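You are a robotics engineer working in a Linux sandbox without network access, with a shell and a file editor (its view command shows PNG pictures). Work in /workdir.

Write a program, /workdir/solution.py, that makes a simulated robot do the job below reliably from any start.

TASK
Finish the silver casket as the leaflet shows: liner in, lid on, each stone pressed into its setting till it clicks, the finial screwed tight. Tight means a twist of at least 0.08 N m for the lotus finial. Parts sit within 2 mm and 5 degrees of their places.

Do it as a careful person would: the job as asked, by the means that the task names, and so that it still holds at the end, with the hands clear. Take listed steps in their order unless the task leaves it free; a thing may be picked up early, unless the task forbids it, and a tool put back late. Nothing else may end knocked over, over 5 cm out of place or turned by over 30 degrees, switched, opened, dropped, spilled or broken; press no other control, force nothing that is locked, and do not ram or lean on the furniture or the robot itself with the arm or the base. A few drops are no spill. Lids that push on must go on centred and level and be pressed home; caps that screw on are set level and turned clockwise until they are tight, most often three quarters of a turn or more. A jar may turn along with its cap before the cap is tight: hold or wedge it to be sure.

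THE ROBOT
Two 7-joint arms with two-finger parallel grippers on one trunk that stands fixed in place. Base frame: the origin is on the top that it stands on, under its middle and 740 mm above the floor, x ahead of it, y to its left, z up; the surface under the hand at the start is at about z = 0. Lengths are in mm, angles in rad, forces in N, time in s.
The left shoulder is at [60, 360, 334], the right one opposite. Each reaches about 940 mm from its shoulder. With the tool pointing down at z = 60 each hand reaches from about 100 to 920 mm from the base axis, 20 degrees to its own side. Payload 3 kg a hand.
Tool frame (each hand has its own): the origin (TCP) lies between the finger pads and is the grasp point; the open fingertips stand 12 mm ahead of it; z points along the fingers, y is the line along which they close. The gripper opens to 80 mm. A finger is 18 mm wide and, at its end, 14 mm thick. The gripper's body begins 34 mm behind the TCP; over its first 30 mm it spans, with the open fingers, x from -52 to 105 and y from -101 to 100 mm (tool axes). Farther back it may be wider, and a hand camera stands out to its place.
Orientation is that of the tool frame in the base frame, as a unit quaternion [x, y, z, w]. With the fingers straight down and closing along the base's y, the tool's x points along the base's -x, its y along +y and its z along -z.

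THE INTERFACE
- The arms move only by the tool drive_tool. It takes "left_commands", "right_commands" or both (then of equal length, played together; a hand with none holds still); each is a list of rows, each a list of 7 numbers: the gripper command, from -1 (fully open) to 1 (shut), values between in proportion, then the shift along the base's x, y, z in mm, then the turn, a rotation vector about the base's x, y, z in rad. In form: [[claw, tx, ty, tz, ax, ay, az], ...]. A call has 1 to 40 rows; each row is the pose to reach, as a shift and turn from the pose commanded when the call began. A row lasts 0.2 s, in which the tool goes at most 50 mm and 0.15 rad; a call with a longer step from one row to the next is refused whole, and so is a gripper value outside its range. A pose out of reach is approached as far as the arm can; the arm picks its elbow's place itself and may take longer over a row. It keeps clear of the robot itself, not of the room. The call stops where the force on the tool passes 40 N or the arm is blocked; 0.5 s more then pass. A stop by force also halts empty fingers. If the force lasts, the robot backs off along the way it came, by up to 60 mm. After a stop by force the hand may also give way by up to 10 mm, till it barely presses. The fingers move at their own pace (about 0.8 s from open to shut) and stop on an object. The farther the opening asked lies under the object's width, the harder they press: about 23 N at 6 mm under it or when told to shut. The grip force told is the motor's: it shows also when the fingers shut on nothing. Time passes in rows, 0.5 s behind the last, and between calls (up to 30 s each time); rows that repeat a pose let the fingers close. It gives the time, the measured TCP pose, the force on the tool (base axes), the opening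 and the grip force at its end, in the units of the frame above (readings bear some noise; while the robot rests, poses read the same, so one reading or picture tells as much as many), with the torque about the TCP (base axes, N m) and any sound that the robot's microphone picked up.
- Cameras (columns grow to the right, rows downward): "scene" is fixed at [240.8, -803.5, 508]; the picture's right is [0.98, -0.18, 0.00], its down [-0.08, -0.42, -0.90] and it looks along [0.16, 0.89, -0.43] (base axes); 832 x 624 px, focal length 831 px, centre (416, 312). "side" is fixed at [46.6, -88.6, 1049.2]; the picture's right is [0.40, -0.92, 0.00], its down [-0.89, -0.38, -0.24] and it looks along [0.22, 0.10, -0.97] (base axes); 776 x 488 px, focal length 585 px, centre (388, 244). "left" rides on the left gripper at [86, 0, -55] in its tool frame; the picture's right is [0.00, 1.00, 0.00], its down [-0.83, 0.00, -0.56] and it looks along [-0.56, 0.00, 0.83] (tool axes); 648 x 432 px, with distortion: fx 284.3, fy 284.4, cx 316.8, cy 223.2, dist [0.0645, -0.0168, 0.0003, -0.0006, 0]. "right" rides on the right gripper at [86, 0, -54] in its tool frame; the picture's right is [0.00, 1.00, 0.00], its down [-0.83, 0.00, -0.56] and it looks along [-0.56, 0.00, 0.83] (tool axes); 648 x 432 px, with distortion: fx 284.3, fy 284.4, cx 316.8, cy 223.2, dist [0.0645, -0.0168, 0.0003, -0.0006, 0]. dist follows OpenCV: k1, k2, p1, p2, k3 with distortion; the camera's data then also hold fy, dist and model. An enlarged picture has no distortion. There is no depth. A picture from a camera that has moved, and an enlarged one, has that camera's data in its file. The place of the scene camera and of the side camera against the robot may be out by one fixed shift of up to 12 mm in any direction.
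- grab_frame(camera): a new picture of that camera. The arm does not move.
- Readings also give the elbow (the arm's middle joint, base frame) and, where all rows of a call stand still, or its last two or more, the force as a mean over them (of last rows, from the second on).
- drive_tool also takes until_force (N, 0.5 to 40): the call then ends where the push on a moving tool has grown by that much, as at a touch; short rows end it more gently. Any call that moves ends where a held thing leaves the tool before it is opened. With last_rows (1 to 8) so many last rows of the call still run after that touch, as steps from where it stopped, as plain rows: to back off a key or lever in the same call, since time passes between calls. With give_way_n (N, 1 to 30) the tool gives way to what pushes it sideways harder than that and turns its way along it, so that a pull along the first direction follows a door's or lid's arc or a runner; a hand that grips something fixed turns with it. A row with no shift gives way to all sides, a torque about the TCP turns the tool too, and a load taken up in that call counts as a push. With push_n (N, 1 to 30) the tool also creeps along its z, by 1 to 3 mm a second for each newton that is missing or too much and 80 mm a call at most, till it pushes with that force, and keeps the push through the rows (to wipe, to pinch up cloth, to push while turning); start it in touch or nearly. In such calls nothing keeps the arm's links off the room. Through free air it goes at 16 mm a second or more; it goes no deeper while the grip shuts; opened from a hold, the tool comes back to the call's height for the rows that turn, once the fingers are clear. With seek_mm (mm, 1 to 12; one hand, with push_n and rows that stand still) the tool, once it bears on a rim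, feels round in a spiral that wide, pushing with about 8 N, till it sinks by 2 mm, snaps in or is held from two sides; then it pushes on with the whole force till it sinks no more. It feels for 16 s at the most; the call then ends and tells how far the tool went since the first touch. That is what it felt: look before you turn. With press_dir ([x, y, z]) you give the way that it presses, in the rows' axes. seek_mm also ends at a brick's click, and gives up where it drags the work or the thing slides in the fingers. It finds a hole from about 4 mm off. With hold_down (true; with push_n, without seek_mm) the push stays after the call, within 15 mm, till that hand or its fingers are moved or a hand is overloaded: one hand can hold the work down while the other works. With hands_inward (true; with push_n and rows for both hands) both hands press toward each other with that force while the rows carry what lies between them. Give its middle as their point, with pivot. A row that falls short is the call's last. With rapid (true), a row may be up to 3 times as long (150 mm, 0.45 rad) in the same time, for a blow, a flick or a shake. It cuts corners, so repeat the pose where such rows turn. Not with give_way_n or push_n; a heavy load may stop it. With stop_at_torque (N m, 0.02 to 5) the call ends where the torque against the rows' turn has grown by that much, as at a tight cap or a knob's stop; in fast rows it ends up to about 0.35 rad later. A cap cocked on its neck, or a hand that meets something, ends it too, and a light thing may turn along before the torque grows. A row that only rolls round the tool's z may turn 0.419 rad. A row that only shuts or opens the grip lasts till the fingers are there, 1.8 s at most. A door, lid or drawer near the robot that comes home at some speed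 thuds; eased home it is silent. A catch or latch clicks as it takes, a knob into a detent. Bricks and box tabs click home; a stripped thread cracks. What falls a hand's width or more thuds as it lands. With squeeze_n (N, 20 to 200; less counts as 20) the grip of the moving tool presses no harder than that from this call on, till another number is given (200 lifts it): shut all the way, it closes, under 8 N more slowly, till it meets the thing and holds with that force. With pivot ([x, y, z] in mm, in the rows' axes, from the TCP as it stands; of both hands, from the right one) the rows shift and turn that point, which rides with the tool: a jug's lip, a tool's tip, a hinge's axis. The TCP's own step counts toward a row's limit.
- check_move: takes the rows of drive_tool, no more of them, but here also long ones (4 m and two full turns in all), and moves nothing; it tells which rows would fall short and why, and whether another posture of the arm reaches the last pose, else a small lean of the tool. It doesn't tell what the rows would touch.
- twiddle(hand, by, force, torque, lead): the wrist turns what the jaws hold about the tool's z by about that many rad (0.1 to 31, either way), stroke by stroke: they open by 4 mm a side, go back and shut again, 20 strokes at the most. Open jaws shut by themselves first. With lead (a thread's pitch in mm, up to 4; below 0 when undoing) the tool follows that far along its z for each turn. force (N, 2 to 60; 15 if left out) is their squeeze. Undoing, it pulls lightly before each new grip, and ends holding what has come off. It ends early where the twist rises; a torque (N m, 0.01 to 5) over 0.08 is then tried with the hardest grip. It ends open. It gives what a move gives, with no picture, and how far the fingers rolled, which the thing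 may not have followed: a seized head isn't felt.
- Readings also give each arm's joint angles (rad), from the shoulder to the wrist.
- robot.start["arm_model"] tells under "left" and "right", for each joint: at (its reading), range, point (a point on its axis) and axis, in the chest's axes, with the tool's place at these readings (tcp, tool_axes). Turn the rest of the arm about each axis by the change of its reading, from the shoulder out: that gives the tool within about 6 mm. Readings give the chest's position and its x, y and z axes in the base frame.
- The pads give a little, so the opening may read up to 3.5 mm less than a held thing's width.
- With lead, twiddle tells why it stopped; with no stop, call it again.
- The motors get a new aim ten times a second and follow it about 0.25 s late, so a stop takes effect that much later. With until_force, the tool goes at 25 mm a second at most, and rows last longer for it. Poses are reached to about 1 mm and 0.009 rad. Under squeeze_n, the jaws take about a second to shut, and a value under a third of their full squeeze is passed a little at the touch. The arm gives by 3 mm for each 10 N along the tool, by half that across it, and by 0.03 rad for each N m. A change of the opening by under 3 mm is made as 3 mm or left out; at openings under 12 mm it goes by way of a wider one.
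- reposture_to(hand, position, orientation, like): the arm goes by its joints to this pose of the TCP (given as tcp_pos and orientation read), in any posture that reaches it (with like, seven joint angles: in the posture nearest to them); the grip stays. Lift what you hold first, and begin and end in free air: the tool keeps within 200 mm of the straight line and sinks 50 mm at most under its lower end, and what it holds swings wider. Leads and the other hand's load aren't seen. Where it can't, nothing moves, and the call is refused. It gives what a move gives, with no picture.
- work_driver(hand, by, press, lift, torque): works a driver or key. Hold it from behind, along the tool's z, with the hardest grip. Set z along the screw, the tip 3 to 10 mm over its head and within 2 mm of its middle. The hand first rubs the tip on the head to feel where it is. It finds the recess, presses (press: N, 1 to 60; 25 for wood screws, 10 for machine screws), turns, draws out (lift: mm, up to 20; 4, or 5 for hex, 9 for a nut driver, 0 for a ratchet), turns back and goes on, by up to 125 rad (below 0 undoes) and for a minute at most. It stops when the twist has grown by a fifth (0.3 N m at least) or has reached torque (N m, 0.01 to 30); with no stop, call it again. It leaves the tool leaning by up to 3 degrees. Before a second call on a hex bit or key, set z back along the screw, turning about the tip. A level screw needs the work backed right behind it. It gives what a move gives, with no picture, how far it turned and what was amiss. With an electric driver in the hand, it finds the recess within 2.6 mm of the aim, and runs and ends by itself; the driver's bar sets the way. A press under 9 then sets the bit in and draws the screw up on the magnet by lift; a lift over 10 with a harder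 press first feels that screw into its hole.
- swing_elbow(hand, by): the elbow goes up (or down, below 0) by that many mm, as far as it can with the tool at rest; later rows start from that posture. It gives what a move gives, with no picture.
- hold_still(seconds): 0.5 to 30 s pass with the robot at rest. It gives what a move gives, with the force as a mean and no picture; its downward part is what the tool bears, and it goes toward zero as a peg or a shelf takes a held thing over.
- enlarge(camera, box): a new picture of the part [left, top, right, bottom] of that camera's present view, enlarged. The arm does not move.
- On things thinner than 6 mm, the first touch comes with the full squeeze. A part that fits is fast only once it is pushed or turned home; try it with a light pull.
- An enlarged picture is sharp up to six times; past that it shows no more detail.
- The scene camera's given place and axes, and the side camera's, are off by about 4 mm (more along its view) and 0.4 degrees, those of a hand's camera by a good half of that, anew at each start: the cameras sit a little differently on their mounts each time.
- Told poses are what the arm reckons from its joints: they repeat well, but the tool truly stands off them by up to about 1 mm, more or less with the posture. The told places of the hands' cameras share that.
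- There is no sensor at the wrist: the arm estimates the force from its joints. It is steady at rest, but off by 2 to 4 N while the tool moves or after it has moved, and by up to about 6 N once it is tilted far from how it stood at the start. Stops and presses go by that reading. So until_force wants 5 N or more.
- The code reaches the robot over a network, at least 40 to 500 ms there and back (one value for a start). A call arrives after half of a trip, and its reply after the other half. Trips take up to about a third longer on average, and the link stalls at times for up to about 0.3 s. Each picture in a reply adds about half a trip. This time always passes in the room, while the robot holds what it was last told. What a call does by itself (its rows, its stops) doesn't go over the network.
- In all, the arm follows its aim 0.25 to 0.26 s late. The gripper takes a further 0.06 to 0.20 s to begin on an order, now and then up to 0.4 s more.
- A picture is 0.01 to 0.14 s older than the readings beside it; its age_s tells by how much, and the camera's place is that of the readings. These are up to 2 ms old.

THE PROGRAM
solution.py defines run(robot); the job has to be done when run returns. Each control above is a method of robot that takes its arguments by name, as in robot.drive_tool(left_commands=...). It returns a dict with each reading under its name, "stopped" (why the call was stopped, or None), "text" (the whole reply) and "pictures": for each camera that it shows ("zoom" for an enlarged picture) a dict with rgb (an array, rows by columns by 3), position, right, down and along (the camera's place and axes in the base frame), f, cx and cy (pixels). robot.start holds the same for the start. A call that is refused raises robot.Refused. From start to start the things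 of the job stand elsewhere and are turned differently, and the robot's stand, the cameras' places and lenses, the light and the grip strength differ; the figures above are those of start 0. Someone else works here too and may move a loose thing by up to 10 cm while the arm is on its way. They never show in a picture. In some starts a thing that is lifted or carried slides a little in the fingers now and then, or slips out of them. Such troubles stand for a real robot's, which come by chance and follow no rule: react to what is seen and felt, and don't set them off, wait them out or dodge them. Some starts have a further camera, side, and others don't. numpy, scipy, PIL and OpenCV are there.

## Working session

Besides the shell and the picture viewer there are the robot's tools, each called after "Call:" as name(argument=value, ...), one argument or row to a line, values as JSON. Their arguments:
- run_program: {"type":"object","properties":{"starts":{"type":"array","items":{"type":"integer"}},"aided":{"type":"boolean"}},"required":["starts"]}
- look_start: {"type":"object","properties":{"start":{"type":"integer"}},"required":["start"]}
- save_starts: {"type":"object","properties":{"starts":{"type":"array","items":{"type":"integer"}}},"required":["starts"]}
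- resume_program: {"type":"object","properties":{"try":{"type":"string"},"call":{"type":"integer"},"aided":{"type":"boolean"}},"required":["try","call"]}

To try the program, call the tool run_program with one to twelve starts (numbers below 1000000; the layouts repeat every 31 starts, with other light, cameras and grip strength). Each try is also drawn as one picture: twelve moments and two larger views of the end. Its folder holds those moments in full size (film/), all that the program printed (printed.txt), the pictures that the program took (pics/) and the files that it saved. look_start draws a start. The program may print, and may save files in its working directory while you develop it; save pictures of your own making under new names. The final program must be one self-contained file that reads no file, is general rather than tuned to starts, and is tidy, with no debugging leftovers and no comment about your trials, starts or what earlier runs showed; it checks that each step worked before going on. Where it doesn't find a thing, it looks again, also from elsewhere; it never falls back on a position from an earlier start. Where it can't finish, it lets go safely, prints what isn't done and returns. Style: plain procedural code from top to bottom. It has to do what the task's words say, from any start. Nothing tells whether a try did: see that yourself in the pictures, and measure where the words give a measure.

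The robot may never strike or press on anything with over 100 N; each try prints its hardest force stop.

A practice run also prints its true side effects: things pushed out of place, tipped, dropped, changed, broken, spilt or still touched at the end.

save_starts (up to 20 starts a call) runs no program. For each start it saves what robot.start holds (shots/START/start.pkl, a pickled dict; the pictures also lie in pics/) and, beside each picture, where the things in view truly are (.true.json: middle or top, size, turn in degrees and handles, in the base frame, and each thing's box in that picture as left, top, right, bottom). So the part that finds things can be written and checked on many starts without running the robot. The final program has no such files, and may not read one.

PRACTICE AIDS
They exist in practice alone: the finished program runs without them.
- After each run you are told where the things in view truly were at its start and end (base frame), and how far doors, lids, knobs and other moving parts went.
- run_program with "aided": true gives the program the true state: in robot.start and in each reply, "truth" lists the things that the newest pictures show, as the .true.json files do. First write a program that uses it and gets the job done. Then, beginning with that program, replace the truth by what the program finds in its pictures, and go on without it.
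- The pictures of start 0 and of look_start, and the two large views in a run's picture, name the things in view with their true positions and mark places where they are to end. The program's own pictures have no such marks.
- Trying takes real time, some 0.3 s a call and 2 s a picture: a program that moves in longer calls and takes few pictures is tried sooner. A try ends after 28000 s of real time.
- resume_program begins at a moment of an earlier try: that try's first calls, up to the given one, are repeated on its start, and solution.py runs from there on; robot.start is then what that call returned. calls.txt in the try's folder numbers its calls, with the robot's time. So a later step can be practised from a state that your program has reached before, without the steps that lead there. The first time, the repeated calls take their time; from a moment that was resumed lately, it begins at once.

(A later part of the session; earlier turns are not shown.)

```bash
cd /workdir; grep -v "  press\|plans" runs/015_start1/trace.txt | cut -c1-170 | head -120
```

```text
[9] calibrated [0.75, 0.77] [ 84.64   0.46 -52.53] [ 85.5   -0.7  -55.02]
[14] calibrated [0.86, 0.87] [ 86.88  -1.22 -51.59] [ 85.6    0.82 -54.  ]
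[58] survey [('cas', 0.66, 264, 60), ('lin', 0.67, 120, 74), ('boa', 0.79, 284, -124), ('lid', 0.53, 260, 318), ('tur', 0.69, 404, -26), ('tur', 0.63, 222, 192), ('fin', 
[84] shape liner [118.17  75.29  -0.63  71.09   0.22] [0.6]
[84]    truth err liner [-0.78  1.28 -0.64] yaw 0.09 tilt 0
[91] gripped liner width 5.9 off [ 0.1   0.14 -0.51]
[105] put down [376.52 215.84   0.66  90.32   0.42] tilt 20
[120] shape liner [377.46 216.08  -0.79  90.15   0.14] [0.68]
[120]    truth err liner [-0.53  0.04 -0.79] yaw 0.15 tilt 0
[126] gripped liner width 5.9 off [0.22 0.17 0.29]
[133] shape liner [264.17  60.35 120.41  90.29   0.  ] [0.52, 0.59]
[133] in hand liner moved (tool axes) [-0.03  0.09  0.4 ] [-0.05 -0.27  0.5 ] 0.59 True
[133] shape casket [263.04  60.3   -0.55  90.04   0.18] [0.89]
[133]    truth err casket [-0.02  0.25 -6.55] yaw 0.04 tilt 0
[151] box down liner [ 0.39  0.64 -0.84] [ 0.6 -0.6  1.8]
[154] swing refused right [260. 318. 150.] [ 1.28  0.69  0.    1.54 -0.    0.91 -1.86] it found no way there; nothing moved
[156] swing refused right [260. 318. 200.] [ 1.28  0.62  0.    1.52 -0.    1.   -1.86] it found no way there; nothing moved
[157] swing refused right [260. 318. 270.] [ 1.28  0.55  0.    1.45 -0.    1.14 -1.86] it found no way there; nothing moved
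[158] swing refused right [260. 318. 360.] [ 1.28  0.51  0.    1.28 -0.    1.35 -1.86] it found no way there; nothing moved
[161] swing refused right [260. 318. 150.] [ 1.28  0.69  0.    1.54 -0.    0.91 -1.86] it found no way there; nothing moved
[161] swing refused right [260. 318. 200.] [ 1.28  0.62  0.    1.52 -0.    1.   -1.86] it found no way there; nothing moved
[161] swing refused right [260. 318. 270.] [ 1.28  0.55  0.    1.45 -0.    1.14 -1.86] it found no way there; nothing moved
[161] swing refused right [260. 318. 360.] [ 1.28  0.51  0.    1.28 -0.    1.35 -1.86] it found no way there; nothing moved
[161] swing refused right [260. 318. 150.] [ 1.28  0.69  0.    1.54 -0.    0.92 -1.59] it found no way there; nothing moved
[161] swing refused right [260. 318. 200.] [ 1.28  0.62  0.    1.52 -0.    1.   -1.59] it found no way there; nothing moved
[161] swing refused right [260. 318. 270.] [ 1.28  0.55  0.    1.45 -0.    1.14 -1.59] it found no way there; nothing moved
[161] swing refused right [260. 318. 360.] [ 1.28  0.51  0.    1.28 -0.    1.35 -1.6 ] it found no way there; nothing moved
[162] swing refused right [260. 318. 150.] [ 1.28  0.69  0.    1.54 -0.    0.92 -1.59] it found no way there; nothing moved
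[162] swing refused right [260. 318. 200.] [ 1.28  0.62  0.    1.52 -0.    1.   -1.59] it found no way there; nothing moved
[162] swing refused right [260. 318. 270.] [ 1.28  0.55  0.    1.45 -0.    1.14 -1.59] it found no way there; nothing moved
[162] swing refused right [260. 318. 360.] [ 1.28  0.51  0.    1.28 -0.    1.35 -1.6 ] it found no way there; nothing moved
[162] swing refused right [260. 318. 150.] [ 1.28  0.69 -0.    1.54 -0.    0.92 -1.33] it found no way there; nothing moved
[162] swing refused right [260. 318. 200.] [ 1.28  0.62 -0.    1.52 -0.    1.   -1.33] it found no way there; nothing moved
[162] swing refused right [260. 318. 270.] [ 1.28  0.55 -0.    1.45 -0.    1.14 -1.33] it found no way there; nothing moved
[162] swing refused right [260. 318. 360.] [ 1.28  0.51 -0.    1.28 -0.    1.35 -1.33] it found no way there; nothing moved
[164] swing refused right [260. 318. 150.] [ 1.28  0.69 -0.    1.54 -0.    0.92 -1.33] it found no way there; nothing moved
[164] swing refused right [260. 318. 200.] [ 1.28  0.62 -0.    1.52 -0.    1.   -1.33] it found no way there; nothing moved
[164] swing refused right [260. 318. 270.] [ 1.28  0.55 -0.    1.45 -0.    1.14 -1.33] it found no way there; nothing moved
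[164] swing refused right [260. 318. 360.] [ 1.28  0.51 -0.    1.28 -0.    1.35 -1.33] it found no way there; nothing moved
[164] swing refused right [260. 318. 150.] [ 1.28  0.69  0.    1.54 -0.    0.91 -2.12] it found no way there; nothing moved
[164] swing refused right [260. 318. 200.] [ 1.28  0.62  0.    1.52 -0.    1.   -2.12] it found no way there; nothing moved
[164] swing refused right [260. 318. 270.] [ 1.28  0.55  0.    1.45 -0.    1.14 -2.12] it found no way there; nothing moved
[164] swing refused right [260. 318. 360.] [ 1.28  0.51  0.    1.28 -0.    1.35 -2.12] it found no way there; nothing moved
[166] swing refused right [260. 318. 150.] [ 1.28  0.69  0.    1.54 -0.    0.91 -2.12] it found no way there; nothing moved
[166] swing refused right [260. 318. 200.] [ 1.28  0.62  0.    1.52 -0.    1.   -2.12] it found no way there; nothing moved
[166] swing refused right [260. 318. 270.] [ 1.28  0.55  0.    1.45 -0.    1.14 -2.12] it found no way there; nothing moved
[166] swing refused right [260. 318. 360.] [ 1.28  0.51  0.    1.28 -0.    1.35 -2.12] it found no way there; nothing moved
[166] swing refused right [260. 318. 150.] [ 1.28  0.69 -0.    1.54  0.    0.92 -1.07] it found no way there; nothing moved
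[166] swing refused right [260. 318. 200.] [ 1.28  0.62 -0.    1.52  0.    1.   -1.07] it found no way there; nothing moved
[166] swing refused right [260. 318. 270.] [ 1.28  0.55 -0.    1.45  0.    1.14 -1.07] it found no way there; nothing moved
[166] swing refused right [260. 318. 360.] [ 1.28  0.51 -0.    1.28  0.    1.35 -1.07] it found no way there; nothing moved
[167] swing refused right [260. 318. 150.] [ 1.28  0.69 -0.    1.54  0.    0.92 -1.07] it found no way there; nothing moved
[167] swing refused right [260. 318. 200.] [ 1.28  0.62 -0.    1.52  0.    1.   -1.07] it found no way there; nothing moved
[167] swing refused right [260. 318. 270.] [ 1.28  0.55 -0.    1.45  0.    1.14 -1.07] it found no way there; nothing moved
[167] swing refused right [260. 318. 360.] [ 1.28  0.51 -0.    1.28  0.    1.35 -1.07] it found no way there; nothing moved
[230] survey [('cas', 0.66, 263, 60), ('lin', 2.0, 263, 60), ('boa', 0.81, 284, -124), ('lid', 0.51, 260, 318), ('tur', 0.64, 406, -28), ('tur', 0.59, 228, 194), ('gar', 
[248] swing refused right [260. 318. 150.] [ 1.28  0.69  0.    1.54 -0.    0.91 -1.86] it found no way there; nothing moved
[248] swing refused right [260. 318. 200.] [ 1.28  0.62  0.    1.52 -0.    1.   -1.86] it found no way there; nothing moved
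[248] swing refused right [260. 318. 270.] [ 1.28  0.55  0.    1.45 -0.    1.14 -1.86] it found no way there; nothing moved
[248] swing refused right [260. 318. 360.] [ 1.28  0.51  0.    1.28 -0.    1.35 -1.86] it found no way there; nothing moved
[248] swing refused right [260. 318. 150.] [ 1.28  0.69  0.    1.54 -0.    0.92 -1.59] it found no way there; nothing moved
[248] swing refused right [260. 318. 200.] [ 1.28  0.62  0.    1.52 -0.    1.   -1.59] it found no way there; nothing moved
[248] swing refused right [260. 318. 270.] [ 1.28  0.55  0.    1.45 -0.    1.14 -1.59] it found no way there; nothing moved
[248] swing refused right [260. 318. 360.] [ 1.28  0.51  0.    1.28 -0.    1.35 -1.6 ] it found no way there; nothing moved
[250] swing refused right [260. 318. 150.] [ 1.28  0.69  0.    1.54 -0.    0.92 -1.59] it found no way there; nothing moved
[250] swing refused right [260. 318. 200.] [ 1.28  0.62  0.    1.52 -0.    1.   -1.59] it found no way there; nothing moved
[250] swing refused right [260. 318. 270.] [ 1.28  0.55  0.    1.45 -0.    1.14 -1.59] it found no way there; nothing moved
[250] swing refused right [260. 318. 360.] [ 1.28  0.51  0.    1.28 -0.    1.35 -1.6 ] it found no way there; nothing moved
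[250] swing refused right [260. 318. 150.] [ 1.28  0.69 -0.    1.54 -0.    0.92 -1.33] it found no way there; nothing moved
[250] swing refused right [260. 318. 200.] [ 1.28  0.62 -0.    1.52 -0.    1.   -1.33] it found no way there; nothing moved
[250] swing refused right [260. 318. 270.] [ 1.28  0.55 -0.    1.45 -0.    1.14 -1.33] it found no way there; nothing moved
[250] swing refused right [260. 318. 360.] [ 1.28  0.51 -0.    1.28 -0.    1.35 -1.33] it found no way there; nothing moved
[251] swing refused right [260. 318. 150.] [ 1.28  0.69 -0.    1.54 -0.    0.92 -1.33] it found no way there; nothing moved
[251] swing refused right [260. 318. 200.] [ 1.28  0.62 -0.    1.52 -0.    1.   -1.33] it found no way there; nothing moved
[251] swing refused right [260. 318. 270.] [ 1.28  0.55 -0.    1.45 -0.    1.14 -1.33] it found no way there; nothing moved
[251] swing refused right [260. 318. 360.] [ 1.28  0.51 -0.    1.28 -0.    1.35 -1.33] it found no way there; nothing moved
[251] swing refused right [260. 318. 150.] [ 1.28  0.69  0.    1.54 -0.    0.91 -2.12] it found no way there; nothing moved
[251] swing refused right [260. 318. 200.] [ 1.28  0.62  0.    1.52 -0.    1.   -2.12] it found no way there; nothing moved
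[251] swing refused right [260. 318. 270.] [ 1.28  0.55  0.    1.45 -0.    1.14 -2.12] it found no way there; nothing moved
[251] swing refused right [260. 318. 360.] [ 1.28  0.51  0.    1.28 -0.    1.35 -2.12] it found no way there; nothing moved
[253] swing refused right [260. 318. 150.] [ 1.28  0.69  0.    1.54 -0.    0.91 -2.12] it found no way there; nothing moved
[253] swing refused right [260. 318. 200.] [ 1.28  0.62  0.    1.52 -0.    1.   -2.12] it found no way there; nothing moved
[253] swing refused right [260. 318. 270.] [ 1.28  0.55  0.    1.45 -0.    1.14 -2.12] it found no way there; nothing moved
[253] swing refused right [260. 318. 360.] [ 1.28  0.51  0.    1.28 -0.    1.35 -2.12] it found no way there; nothing moved
[253] swing refused right [260. 318. 150.] [ 1.28  0.69 -0.    1.54  0.    0.92 -1.07] it found no way there; nothing moved
[253] swing refused right [260. 318. 200.] [ 1.28  0.62 -0.    1.52  0.    1.   -1.07] it found no way there; nothing moved
[253] swing refused right [260. 318. 270.] [ 1.28  0.55 -0.    1.45  0.    1.14 -1.07] it found no way there; nothing moved
[253] swing refused right [260. 318. 360.] [ 1.28  0.51 -0.    1.28  0.    1.35 -1.07] it found no way there; nothing moved
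[255] swing refused right [260. 318. 150.] [ 1.28  0.69 -0.    1.54  0.    0.92 -1.07] it found no way there; nothing moved
[255] swing refused right [260. 318. 200.] [ 1.28  0.62 -0.    1.52  0.    1.   -1.07] it found no way there; nothing moved
[255] swing refused right [260. 318. 270.] [ 1.28  0.55 -0.    1.45  0.    1.14 -1.07] it found no way there; nothing moved
[255] swing refused right [260. 318. 360.] [ 1.28  0.51 -0.    1.28  0.    1.35 -1.07] it found no way there; nothing moved
[316] survey [('cas', 0.66, 263, 60), ('lin', 2.0, 263, 60), ('boa', 0.81, 284, -124), ('lid', 0.51, 260, 318), ('tur', 0.61, 406, -28), ('tur', 0.58, 228, 194), ('ame', 
[334] swing refused right [260. 318. 150.] [ 1.28  0.69  0.    1.54 -0.    0.91 -1.86] it found no way there; nothing moved
[334] swing refused right [260. 318. 200.] [ 1.28  0.62  0.    1.52 -0.    1.   -1.86] it found no way there; nothing moved
[334] swing refused right [260. 318. 270.] [ 1.28  0.55  0.    1.45 -0.    1.14 -1.86] it found no way there; nothing moved
[334] swing refused right [260. 318. 360.] [ 1.28  0.51  0.    1.28 -0.    1.35 -1.86] it found no way there; nothing moved
[334] swing refused right [260. 318. 150.] [ 1.28  0.69  0.    1.54 -0.    0.92 -1.59] it found no way there; nothing moved
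[334] swing refused right [260. 318. 200.] [ 1.28  0.62  0.    1.52 -0.    1.   -1.59] it found no way there; nothing moved
[334] swing refused right [260. 318. 270.] [ 1.28  0.55  0.    1.45 -0.    1.14 -1.59] it found no way there; nothing moved
[334] swing refused right [260. 318. 360.] [ 1.28  0.51  0.    1.28 -0.    1.35 -1.6 ] it found no way there; nothing moved
[335] swing refused right [260. 318. 150.] [ 1.28  0.69  0.    1.54 -0.    0.92 -1.59] it found no way there; nothing moved
[335] swing refused right [260. 318. 200.] [ 1.28  0.62  0.    1.52 -0.    1.   -1.59] it found no way there; nothing moved
[335] swing refused right [260. 318. 270.] [ 1.28  0.55  0.    1.45 -0.    1.14 -1.59] it found no way there; nothing moved
[335] swing refused right [260. 318. 360.] [ 1.28  0.51  0.    1.28 -0.    1.35 -1.6 ] it found no way there; nothing moved
[335] swing refused right [260. 318. 150.] [ 1.28  0.69 -0.    1.54 -0.    0.92 -1.33] it found no way there; nothing moved
[335] swing refused right [260. 318. 200.] [ 1.28  0.62 -0.    1.52 -0.    1.   -1.33] it found no way there; nothing moved
[335] swing refused right [260. 318. 270.] [ 1.28  0.55 -0.    1.45 -0.    1.14 -1.33] it found no way there; nothing moved
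[335] swing refused right [260. 318. 360.] [ 1.28  0.51 -0.    1.28 -0.    1.35 -1.33] it found no way there; nothing moved
[337] swing refused right [260. 318. 150.] [ 1.28  0.69 -0.    1.54 -0.    0.92 -1.33] it found no way there; nothing moved
[337] swing refused right [260. 318. 200.] [ 1.28  0.62 -0.    1.52 -0.    1.   -1.33] it found no way there; nothing moved
[337] swing refused right [260. 318. 270.] [ 1.28  0.55 -0.    1.45 -0.    1.14 -1.33] it found no way there; nothing moved
[337] swing refused right [260. 318. 360.] [ 1.28  0.51 -0.    1.28 -0.    1.35 -1.33] it found no way there; nothing moved
[337] swing refused right [260. 318. 150.] [ 1.28  0.69  0.    1.54 -0.    0.91 -2.12] it found no way there; nothing moved
[337] swing refused right [260. 318. 200.] [ 1.28  0.62  0.    1.52 -0.    1.   -2.12] it found no way there; nothing moved
[337] swing refused right [260. 318. 270.] [ 1.28  0.55  0.    1.45 -0.    1.14 -2.12] it found no way there; nothing moved
[337] swing refused right [260. 318. 360.] [ 1.28  0.51  0.    1.28 -0.    1.35 -2.12] it found no way there; nothing moved
[338] swing refused right [260. 318. 150.] [ 1.28  0.69  0.    1.54 -0.    0.91 -2.12] it found no way there; nothing moved
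[338] swing refused right [260. 318. 200.] [ 1.28  0.62  0.    1.52 -0.    1.   -2.12] it found no way there; nothing moved
[338] swing refused right [260. 318. 270.] [ 1.28  0.55  0.    1.45 -0.    1.14 -2.12] it found no way there; nothing moved
```

```bash
cd /workdir && wc -l dev/src/*.py && cat dev/build.sh
```

```text
   81 dev/src/00_head.py
   58 dev/src/05_parts.py
   66 dev/src/10_kin.py
   86 dev/src/20_room.py
  180 dev/src/30_move.py
   64 dev/src/40_see.py
  127 dev/src/45_fit.py
  168 dev/src/50_survey.py
  169 dev/src/55_measure.py
  138 dev/src/60_plan.py
  100 dev/src/70_handle.py
  143 dev/src/80_assemble.py
   40 dev/src/90_main.py
   17 dev/src/99_trace.py
 1437 total
#!/bin/bash
# build.sh [final]  -> /workdir/solution.py (and dev/sol.py for offline use)
cd /workdir/dev
cat src/*.py > sol.py
if [ "$1" = final ]; then grep -v '#D$' sol.py > ../solution.py; else cp sol.py ../solution.py; fi
[ -n "$2" ] && cat "$2" >> ../solution.py
python3 -c "import ast;ast.parse(open('/workdir/solution.py').read())"
```

```bash
cd /workdir && cat dev/src/00_head.py dev/src/05_parts.py dev/src/10_kin.py dev/src/20_room.py
```

```text
"""Finish the silver casket: liner in, lid on, stones pressed home, finial screwed tight.

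Lengths are in mm and angles in degrees (joint angles in rad). Poses are 4x4 matrices.
A part's own frame has its origin in the middle of its underside and z up.
"""
import cv2
import numpy as np
from scipy.optimize import least_squares
from scipy.spatial.transform import Rotation

HANDS = ("left", "right")
SIDE = {"left": 1, "right": -1}
FINGERTIP = 12.0        # how far the fingertips stand ahead of the grasp point
TRANSITS = (150, 200, 270, 360)     # heights of the grasp point on the way from place to place

state = {}              # the robot, its latest readings and what is known of the bench


class Stuck(Exception):
    """The job cannot go on."""


# ---------------------------------------------------------------- geometry

def pose(position=(0, 0, 0), axes=np.eye(3)):
    T = np.eye(4)
    T[:3, :3], T[:3, 3] = axes, position
    return T


def shift(x=0.0, y=0.0, z=0.0):
    return pose((x, y, z))


def turn(x=0.0, y=0.0, z=0.0):
    return pose(axes=Rotation.from_rotvec([x, y, z], degrees=True).as_matrix())


def inverse(T):
    return pose(-T[:3, :3].T @ T[:3, 3], T[:3, :3].T)


def apply(T, points):
    return np.asarray(points, float) @ T[:3, :3].T + T[:3, 3]


def unit(v):
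    return v / (np.linalg.norm(v, axis=-1, keepdims=True) + 1e-12)


def downward(yaw, tilt=0.0):
    """A tool that points down, leaning toward the heading yaw by tilt (camera side up)."""
    return turn(z=yaw) @ turn(y=180 + tilt)


def heading(T):
    return np.degrees(np.arctan2(T[1, 0], T[0, 0]))


def lean(T):
    return np.degrees(np.arccos(np.clip(T[2, 2], -1, 1)))


def difference(A, B):
    """The shift and the rotation vector (rad) that take pose A to pose B."""
    return B[:3, 3] - A[:3, 3], Rotation.from_matrix(B[:3, :3] @ A[:3, :3].T).as_rotvec()


def apart(A, B):
    step, spin = difference(A, B)
    return np.linalg.norm(step), np.degrees(np.linalg.norm(spin))


def at_height(T, z):
    return shift(z=z - T[2, 3]) @ T


def lattice(xs, ys, zs):
    return np.stack(np.meshgrid(xs, ys, zs, indexing="ij"), -1).reshape(-1, 3).astype(float)


# ---------------------------------------------------------------- the parts' shapes
# Edges are arrays of points, each with the direction of the edge there.

def rectangle(a, b, z, centre=(0, 0), spacing=3.0):
    corners = np.array([[a, b, z], [-a, b, z], [-a, -b, z], [a, -b, z]], float) + [*centre, 0]
    return np.vstack([line(p, q, spacing) for p, q in zip(corners, np.roll(corners, -1, 0))])


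def line(p, q, spacing=3.0):
    p, q = np.array(p, float), np.array(q, float)
    count = max(2, round(np.linalg.norm(q - p) / spacing))
    share = (np.arange(count)[:, None] + 0.5) / count
    return np.stack([p + share * (q - p), np.tile(unit(q - p), (count, 1))], 1)


def oval(a, b, z, centre=(0, 0), count=16):
    angle = np.arange(count) * 2 * np.pi / count
    points = np.c_[centre[0] + a * np.cos(angle), centre[1] + b * np.sin(angle), np.full(count, z)]
    return np.stack([points, unit(np.c_[-a * np.sin(angle), b * np.cos(angle), 0 * angle])], 1)


def block(a, b, z, centre=(0, 0)):
    return lattice([-a, a], [-b, b], [0, z]) + [*centre, 0]


def layered(outline, profile):
    """The corners of a solid whose outline is scaled as the profile says at each height."""
    return np.vstack([outline * [scale, scale, 0] + [0, 0, z] for scale, z in profile])


LID_TOP = 10.0          # the lid's top face, over the lid's underside
BOSS_TOP = 24.0
STONES = ("turquoise", "amethyst", "garnet")
SETTINGS = {"turquoise": [(31, 0), (-31, 0)], "amethyst": [(0, 29), (0, -29)],
            "garnet": [(46, 29), (46, -29), (-46, 29), (-46, -29)]}
HUES = {"turquoise": (-1, 1, 0), "amethyst": (0, -1, 1), "garnet": (1, -1, 0)}   # weights of log RGB
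FINIAL_PROFILE = [(9, 0), (9, 9), (10.3, 12), (10.3, 20), (7.8, 26), (3, 31), (0.8, 34)]
CORNERS = {
    "turquoise": layered(oval(8, 11, 0)[:, 0], [(1, 0), (1, 6.3), (0.9, 8.7), (0.45, 11)]),
    "amethyst": layered(block(6.5, 6.5, 0)[::2], [(1, 0), (1, 6), (0.7, 10)]),
    "garnet": layered(oval(6, 6, 0)[:, 0], [(1, 0), (1, 6.5), (0.88, 8), (0.45, 10)]),
    "finial": layered(oval(1, 1, 0, count=24)[:, 0], FINIAL_PROFILE)}
SOLIDS = {
    "casket": [block(77, 57, 12), block(59, 41, 52)],
    "liner": [block(54, 36, 28)],
    "lid": [block(59, 41, LID_TOP), block(7, 7, BOSS_TOP), block(2.5, 2.5, 32)]
    + [block(8, 8 + 4 * (kind == "turquoise"), LID_TOP + 3.4, at) for kind in STONES for at in SETTINGS[kind]],
    "board": [block(72.5, 80, 8)],
    **{kind: [corners] for kind, corners in CORNERS.items()}}
EDGES = {
    "casket": np.vstack([rectangle(58, 40, 52), rectangle(56, 38, 52)]),
    "liner": np.vstack([rectangle(54, 36, 27), rectangle(51, 33, 27)] + [line((x, -31, 27.5), (x, 31, 27.5), 2) for x in (3, -3)]),
    "lid": np.vstack([rectangle(59, 41, LID_TOP - 1.05)]
                     + [rectangle(12.5, 7, LID_TOP, (x, y), 1.8) for x in (23.5, -23.5) for y in (29, -29)]),
    "board": rectangle(72.5, 80, 8)}
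SKIRTS = {"liner": rectangle(54, 36, 2.4), "lid": rectangle(59, 41, 6)}   # seen from outside only


# ---------------------------------------------------------------- the arms' kinematics

def forward(hand, q):
    """Tool positions and axes, and each joint's point and axis, for rows of joint angles."""
    model = state["arms"][hand]
    R = np.tile(np.eye(3), (len(q), 1, 1))
    origin = np.tile(state["chest"], (len(q), 1))
    points, axes = [], []
    for j in range(7):
        axis, point = unit(np.array(model["axis"][j])), np.array(model["point"][j])
        points.append(R @ point + origin)
        axes.append(R @ axis)
        K = np.cross(np.eye(3), axis)
        angle = (q[:, j] - model["at"][j])[:, None, None]
        R = R @ (np.eye(3) + np.sin(angle) * K + (1 - np.cos(angle)) * (K @ K))
        origin = points[-1] - R @ point
    return (R @ np.array(model["tcp"]) + origin, R @ np.array(model["tool_axes"]).T,
            np.stack(points, 1), np.stack(axes, 1))


def strain(hand, q):
    """How awkward postures are (near joint limits, twisted), and the gradient of that."""
    low, high = np.array(state["arms"][hand]["range"]).T
    under, over = np.exp((low - q) / 0.15), np.exp((q - high) / 0.15)
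    twist = np.array([0, 0, 0.1, 0, 0.1, 0, 0])
    return (4 * (under + over) + twist * q * q).sum(1), 4 * (over - under) / 0.15 + 2 * twist * q


def solve_joints(hand, targets, q, rounds, relax=0.0):
    """Damped least squares from the rows of q to the targets; also tells which got there."""
    low, high = np.array(state["arms"][hand]["range"]).T
    for k in range(rounds):
        tcp, R, points, axes = forward(hand, q)
        spin = 0.5 * np.cross(R, targets[:, :3, :3], axis=1).sum(2)
        error = np.c_[(targets[:, :3, 3] - tcp) / 300, spin]
        J = np.concatenate([np.cross(axes, tcp[:, None] - points) / 300, axes], 2)
        drift = np.clip(-relax * (k < rounds - 5) * strain(hand, q)[1], -0.1, 0.1)
        wanted = error - (drift[:, None] @ J)[:, 0]
        normal = J.transpose(0, 2, 1) @ J + 3e-4 * np.eye(6)
        step = drift + (J @ np.linalg.solve(normal, wanted[..., None]))[..., 0]
        step /= np.maximum(1, np.abs(step).max(1, keepdims=True) / 0.4)
        q = np.clip(q + step, low + 0.07, high - 0.07)
    facing = (R * targets[:, :3, :3]).sum((1, 2)) > 2
    return q, facing & (np.linalg.norm(error, axis=1) < 0.004)


def postures(hand, targets):
    """For each tool pose the easiest posture that keeps the arm clear, and its cost."""
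    low, high = np.array(state["arms"][hand]["range"]).T
    seeds = np.array([[0, 0.1, a, 2.4, b, 0.9, 0] for a in (0, -1, 1) for b in (0, -1.5, 1.5)])
    goals = np.repeat(np.array(targets), len(seeds), 0)
    q = np.tile(seeds, (len(targets), 1))
    tcp, R, points, axes = forward(hand, q)
    have, want = (tcp - points[:, 0]) @ [1, 1j, 0], (goals[:, :3, 3] - points[:, 0]) @ [1, 1j, 0]
    q[:, 0] = axes[:, 0, 2] * np.angle(want / have)
    tcp, R, points, axes = forward(hand, q)
    roll = np.arctan2((goals[:, :3, 0] * np.cross(axes[:, 6], R[:, :, 0])).sum(1),
                      (goals[:, :3, 0] * R[:, :, 0]).sum(1))
    middle = (low[6] + high[6]) / 2
    q[:, 6] = (roll - middle + np.pi) % (2 * np.pi) + middle - np.pi
    q, reached = solve_joints(hand, goals, np.clip(q, low, high), 28, relax=0.15)
    cost = np.where(reached & (arm_clearance(hand, q) > 0), strain(hand, q)[0], np.inf)
    cost, q = cost.reshape(len(targets), -1), q.reshape(len(targets), -1, 7)
    return q[np.arange(len(q)), cost.argmin(1)], cost.min(1)


# ---------------------------------------------------------------- keeping clear of things

CELL = 2.0                                  # the bench is mapped in squares of this size
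MAP_X, MAP_Y = np.meshgrid(np.arange(-200, 800, CELL), np.arange(-900, 900, CELL), indexing="ij")

HAND_BODY = np.vstack([
    lattice([-14, 0, 14], np.linspace(-100, 100, 19), [-34]),
    lattice([-22, 22], np.linspace(-102, 102, 19), [-62, -110]),
    lattice([-52, -40, -29], [-22, -8, 8, 22], [-44, -66, -89]),
    *[lattice([x], [-17, 0, 17], [z]) for x, z in ((93, -47), (102, -60), (111, -73), (74, -61), (50, -85))],
    lattice([-60, 0, 60], [-60, 0, 60], [-108, -170])])


def finger_points(opening):
    tip = lattice(np.linspace(-9, 9, 5), opening / 2 + np.linspace(0.5, 14.5, 4), [FINGERTIP, 4, -6])
    root = lattice([-10, 0, 10], opening / 2 + np.array([14, 20, 26]), [-22])
    return np.vstack([tip, root, tip * [1, -1, 1], root * [1, -1, 1]])


def cells(points):
    """The map's row and column under each point."""
    i = np.rint((points[..., 0] - MAP_X[0, 0]) / CELL).astype(int)
    j = np.rint((points[..., 1] - MAP_Y[0, 0]) / CELL).astype(int)
    return i.clip(0, MAP_X.shape[0] - 1), j.clip(0, MAP_X.shape[1] - 1)


def disc(radius):
    return cv2.getStructuringElement(cv2.MORPH_ELLIPSE, (2 * round(radius / CELL) + 1,) * 2)


def footprint(points):
    """The map's squares under the convex hull of the points."""
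    mask = np.zeros(MAP_X.shape, np.uint8)
    i, j = cells(points)
    cv2.fillConvexPoly(mask, cv2.convexHull(np.c_[j, i].astype(np.int32)), 1)
    return mask > 0


def robot_heights():
    """The heights of the robot's own fixed parts: camera post, its leaning pole, arm bases."""
    x, y = MAP_X, np.abs(MAP_Y)
    return np.max([
        95.0 * (np.hypot(x, y) < 48),
        117.0 * ((x < 67) & (y < 37)),
        (y < 22) * np.clip(115 + 3.7 * (20 - x), 0, 900),
        np.clip(10 * (77 - np.hypot(x - 60, y - 360)), 0, 140),
        400.0 * (np.hypot(x - 60, y - 360) < 64),
        np.clip(4 * (97 - np.abs(y - 360)), 0, 140) * (x < 40)], 0).astype(np.float32)


def map_obstacles(without=None):
    """Maps the height of all that stands on the bench, grown by several margins."""
    heights = state["ground"].copy()
    for part in state["parts"]:
        if part is not without and part["pose"] is not None:
            for block in SOLIDS[part["kind"]]:
                points = apply(part["pose"], block)
                heights = np.maximum(heights, footprint(points) * np.float32(points[:, 2].max()))
    state["heights"] = {margin: cv2.dilate(heights, disc(margin)) for margin in (2, 8, 16, 56)}


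def clearance(tools, points, margin):
    """For each tool pose, how far the lowest of its points stays over the obstacles."""
    tools = np.array(tools)
    placed = points @ tools[:, :3, :3].transpose(0, 2, 1) + tools[:, None, :3, 3]
    return (placed[..., 2] - state["heights"][margin][cells(placed)]).min(1)


def crowding(tools, opening, fingers=True):
    """A cost for each tool pose: none in the open, infinite where the hand would touch."""
    cost = np.where(clearance(tools, HAND_BODY, 8) > 3, 0, np.inf)
    cost += 1.0 * (clearance(tools, HAND_BODY, 16) < 6) + 0.3 * (clearance(tools, HAND_BODY, 56) < 6)
    for margin, price in ((2, np.inf), (8, 1.0), (16, 0.3)) if fingers else ():
        cost += np.where(clearance(tools, finger_points(opening), margin) < 0.3, price, 0)
    return cost


def arm_clearance(hand, q):
    """For each posture, how far the forearm and the wrist stay over the obstacles."""
    points = forward(hand, q)[2]
    elbow, wrist, flange = points[:, 3], points[:, 4], points[:, 6]
    balls = np.stack([flange] + [wrist + k * (elbow - wrist) for k in (-0.05, 0.1, 0.25, 0.4)], 1)
    spare = (balls[..., 2] - 56 - state["heights"][56][cells(balls)]).min(1)
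    return np.minimum(spare, elbow[:, 2] - 330)
```

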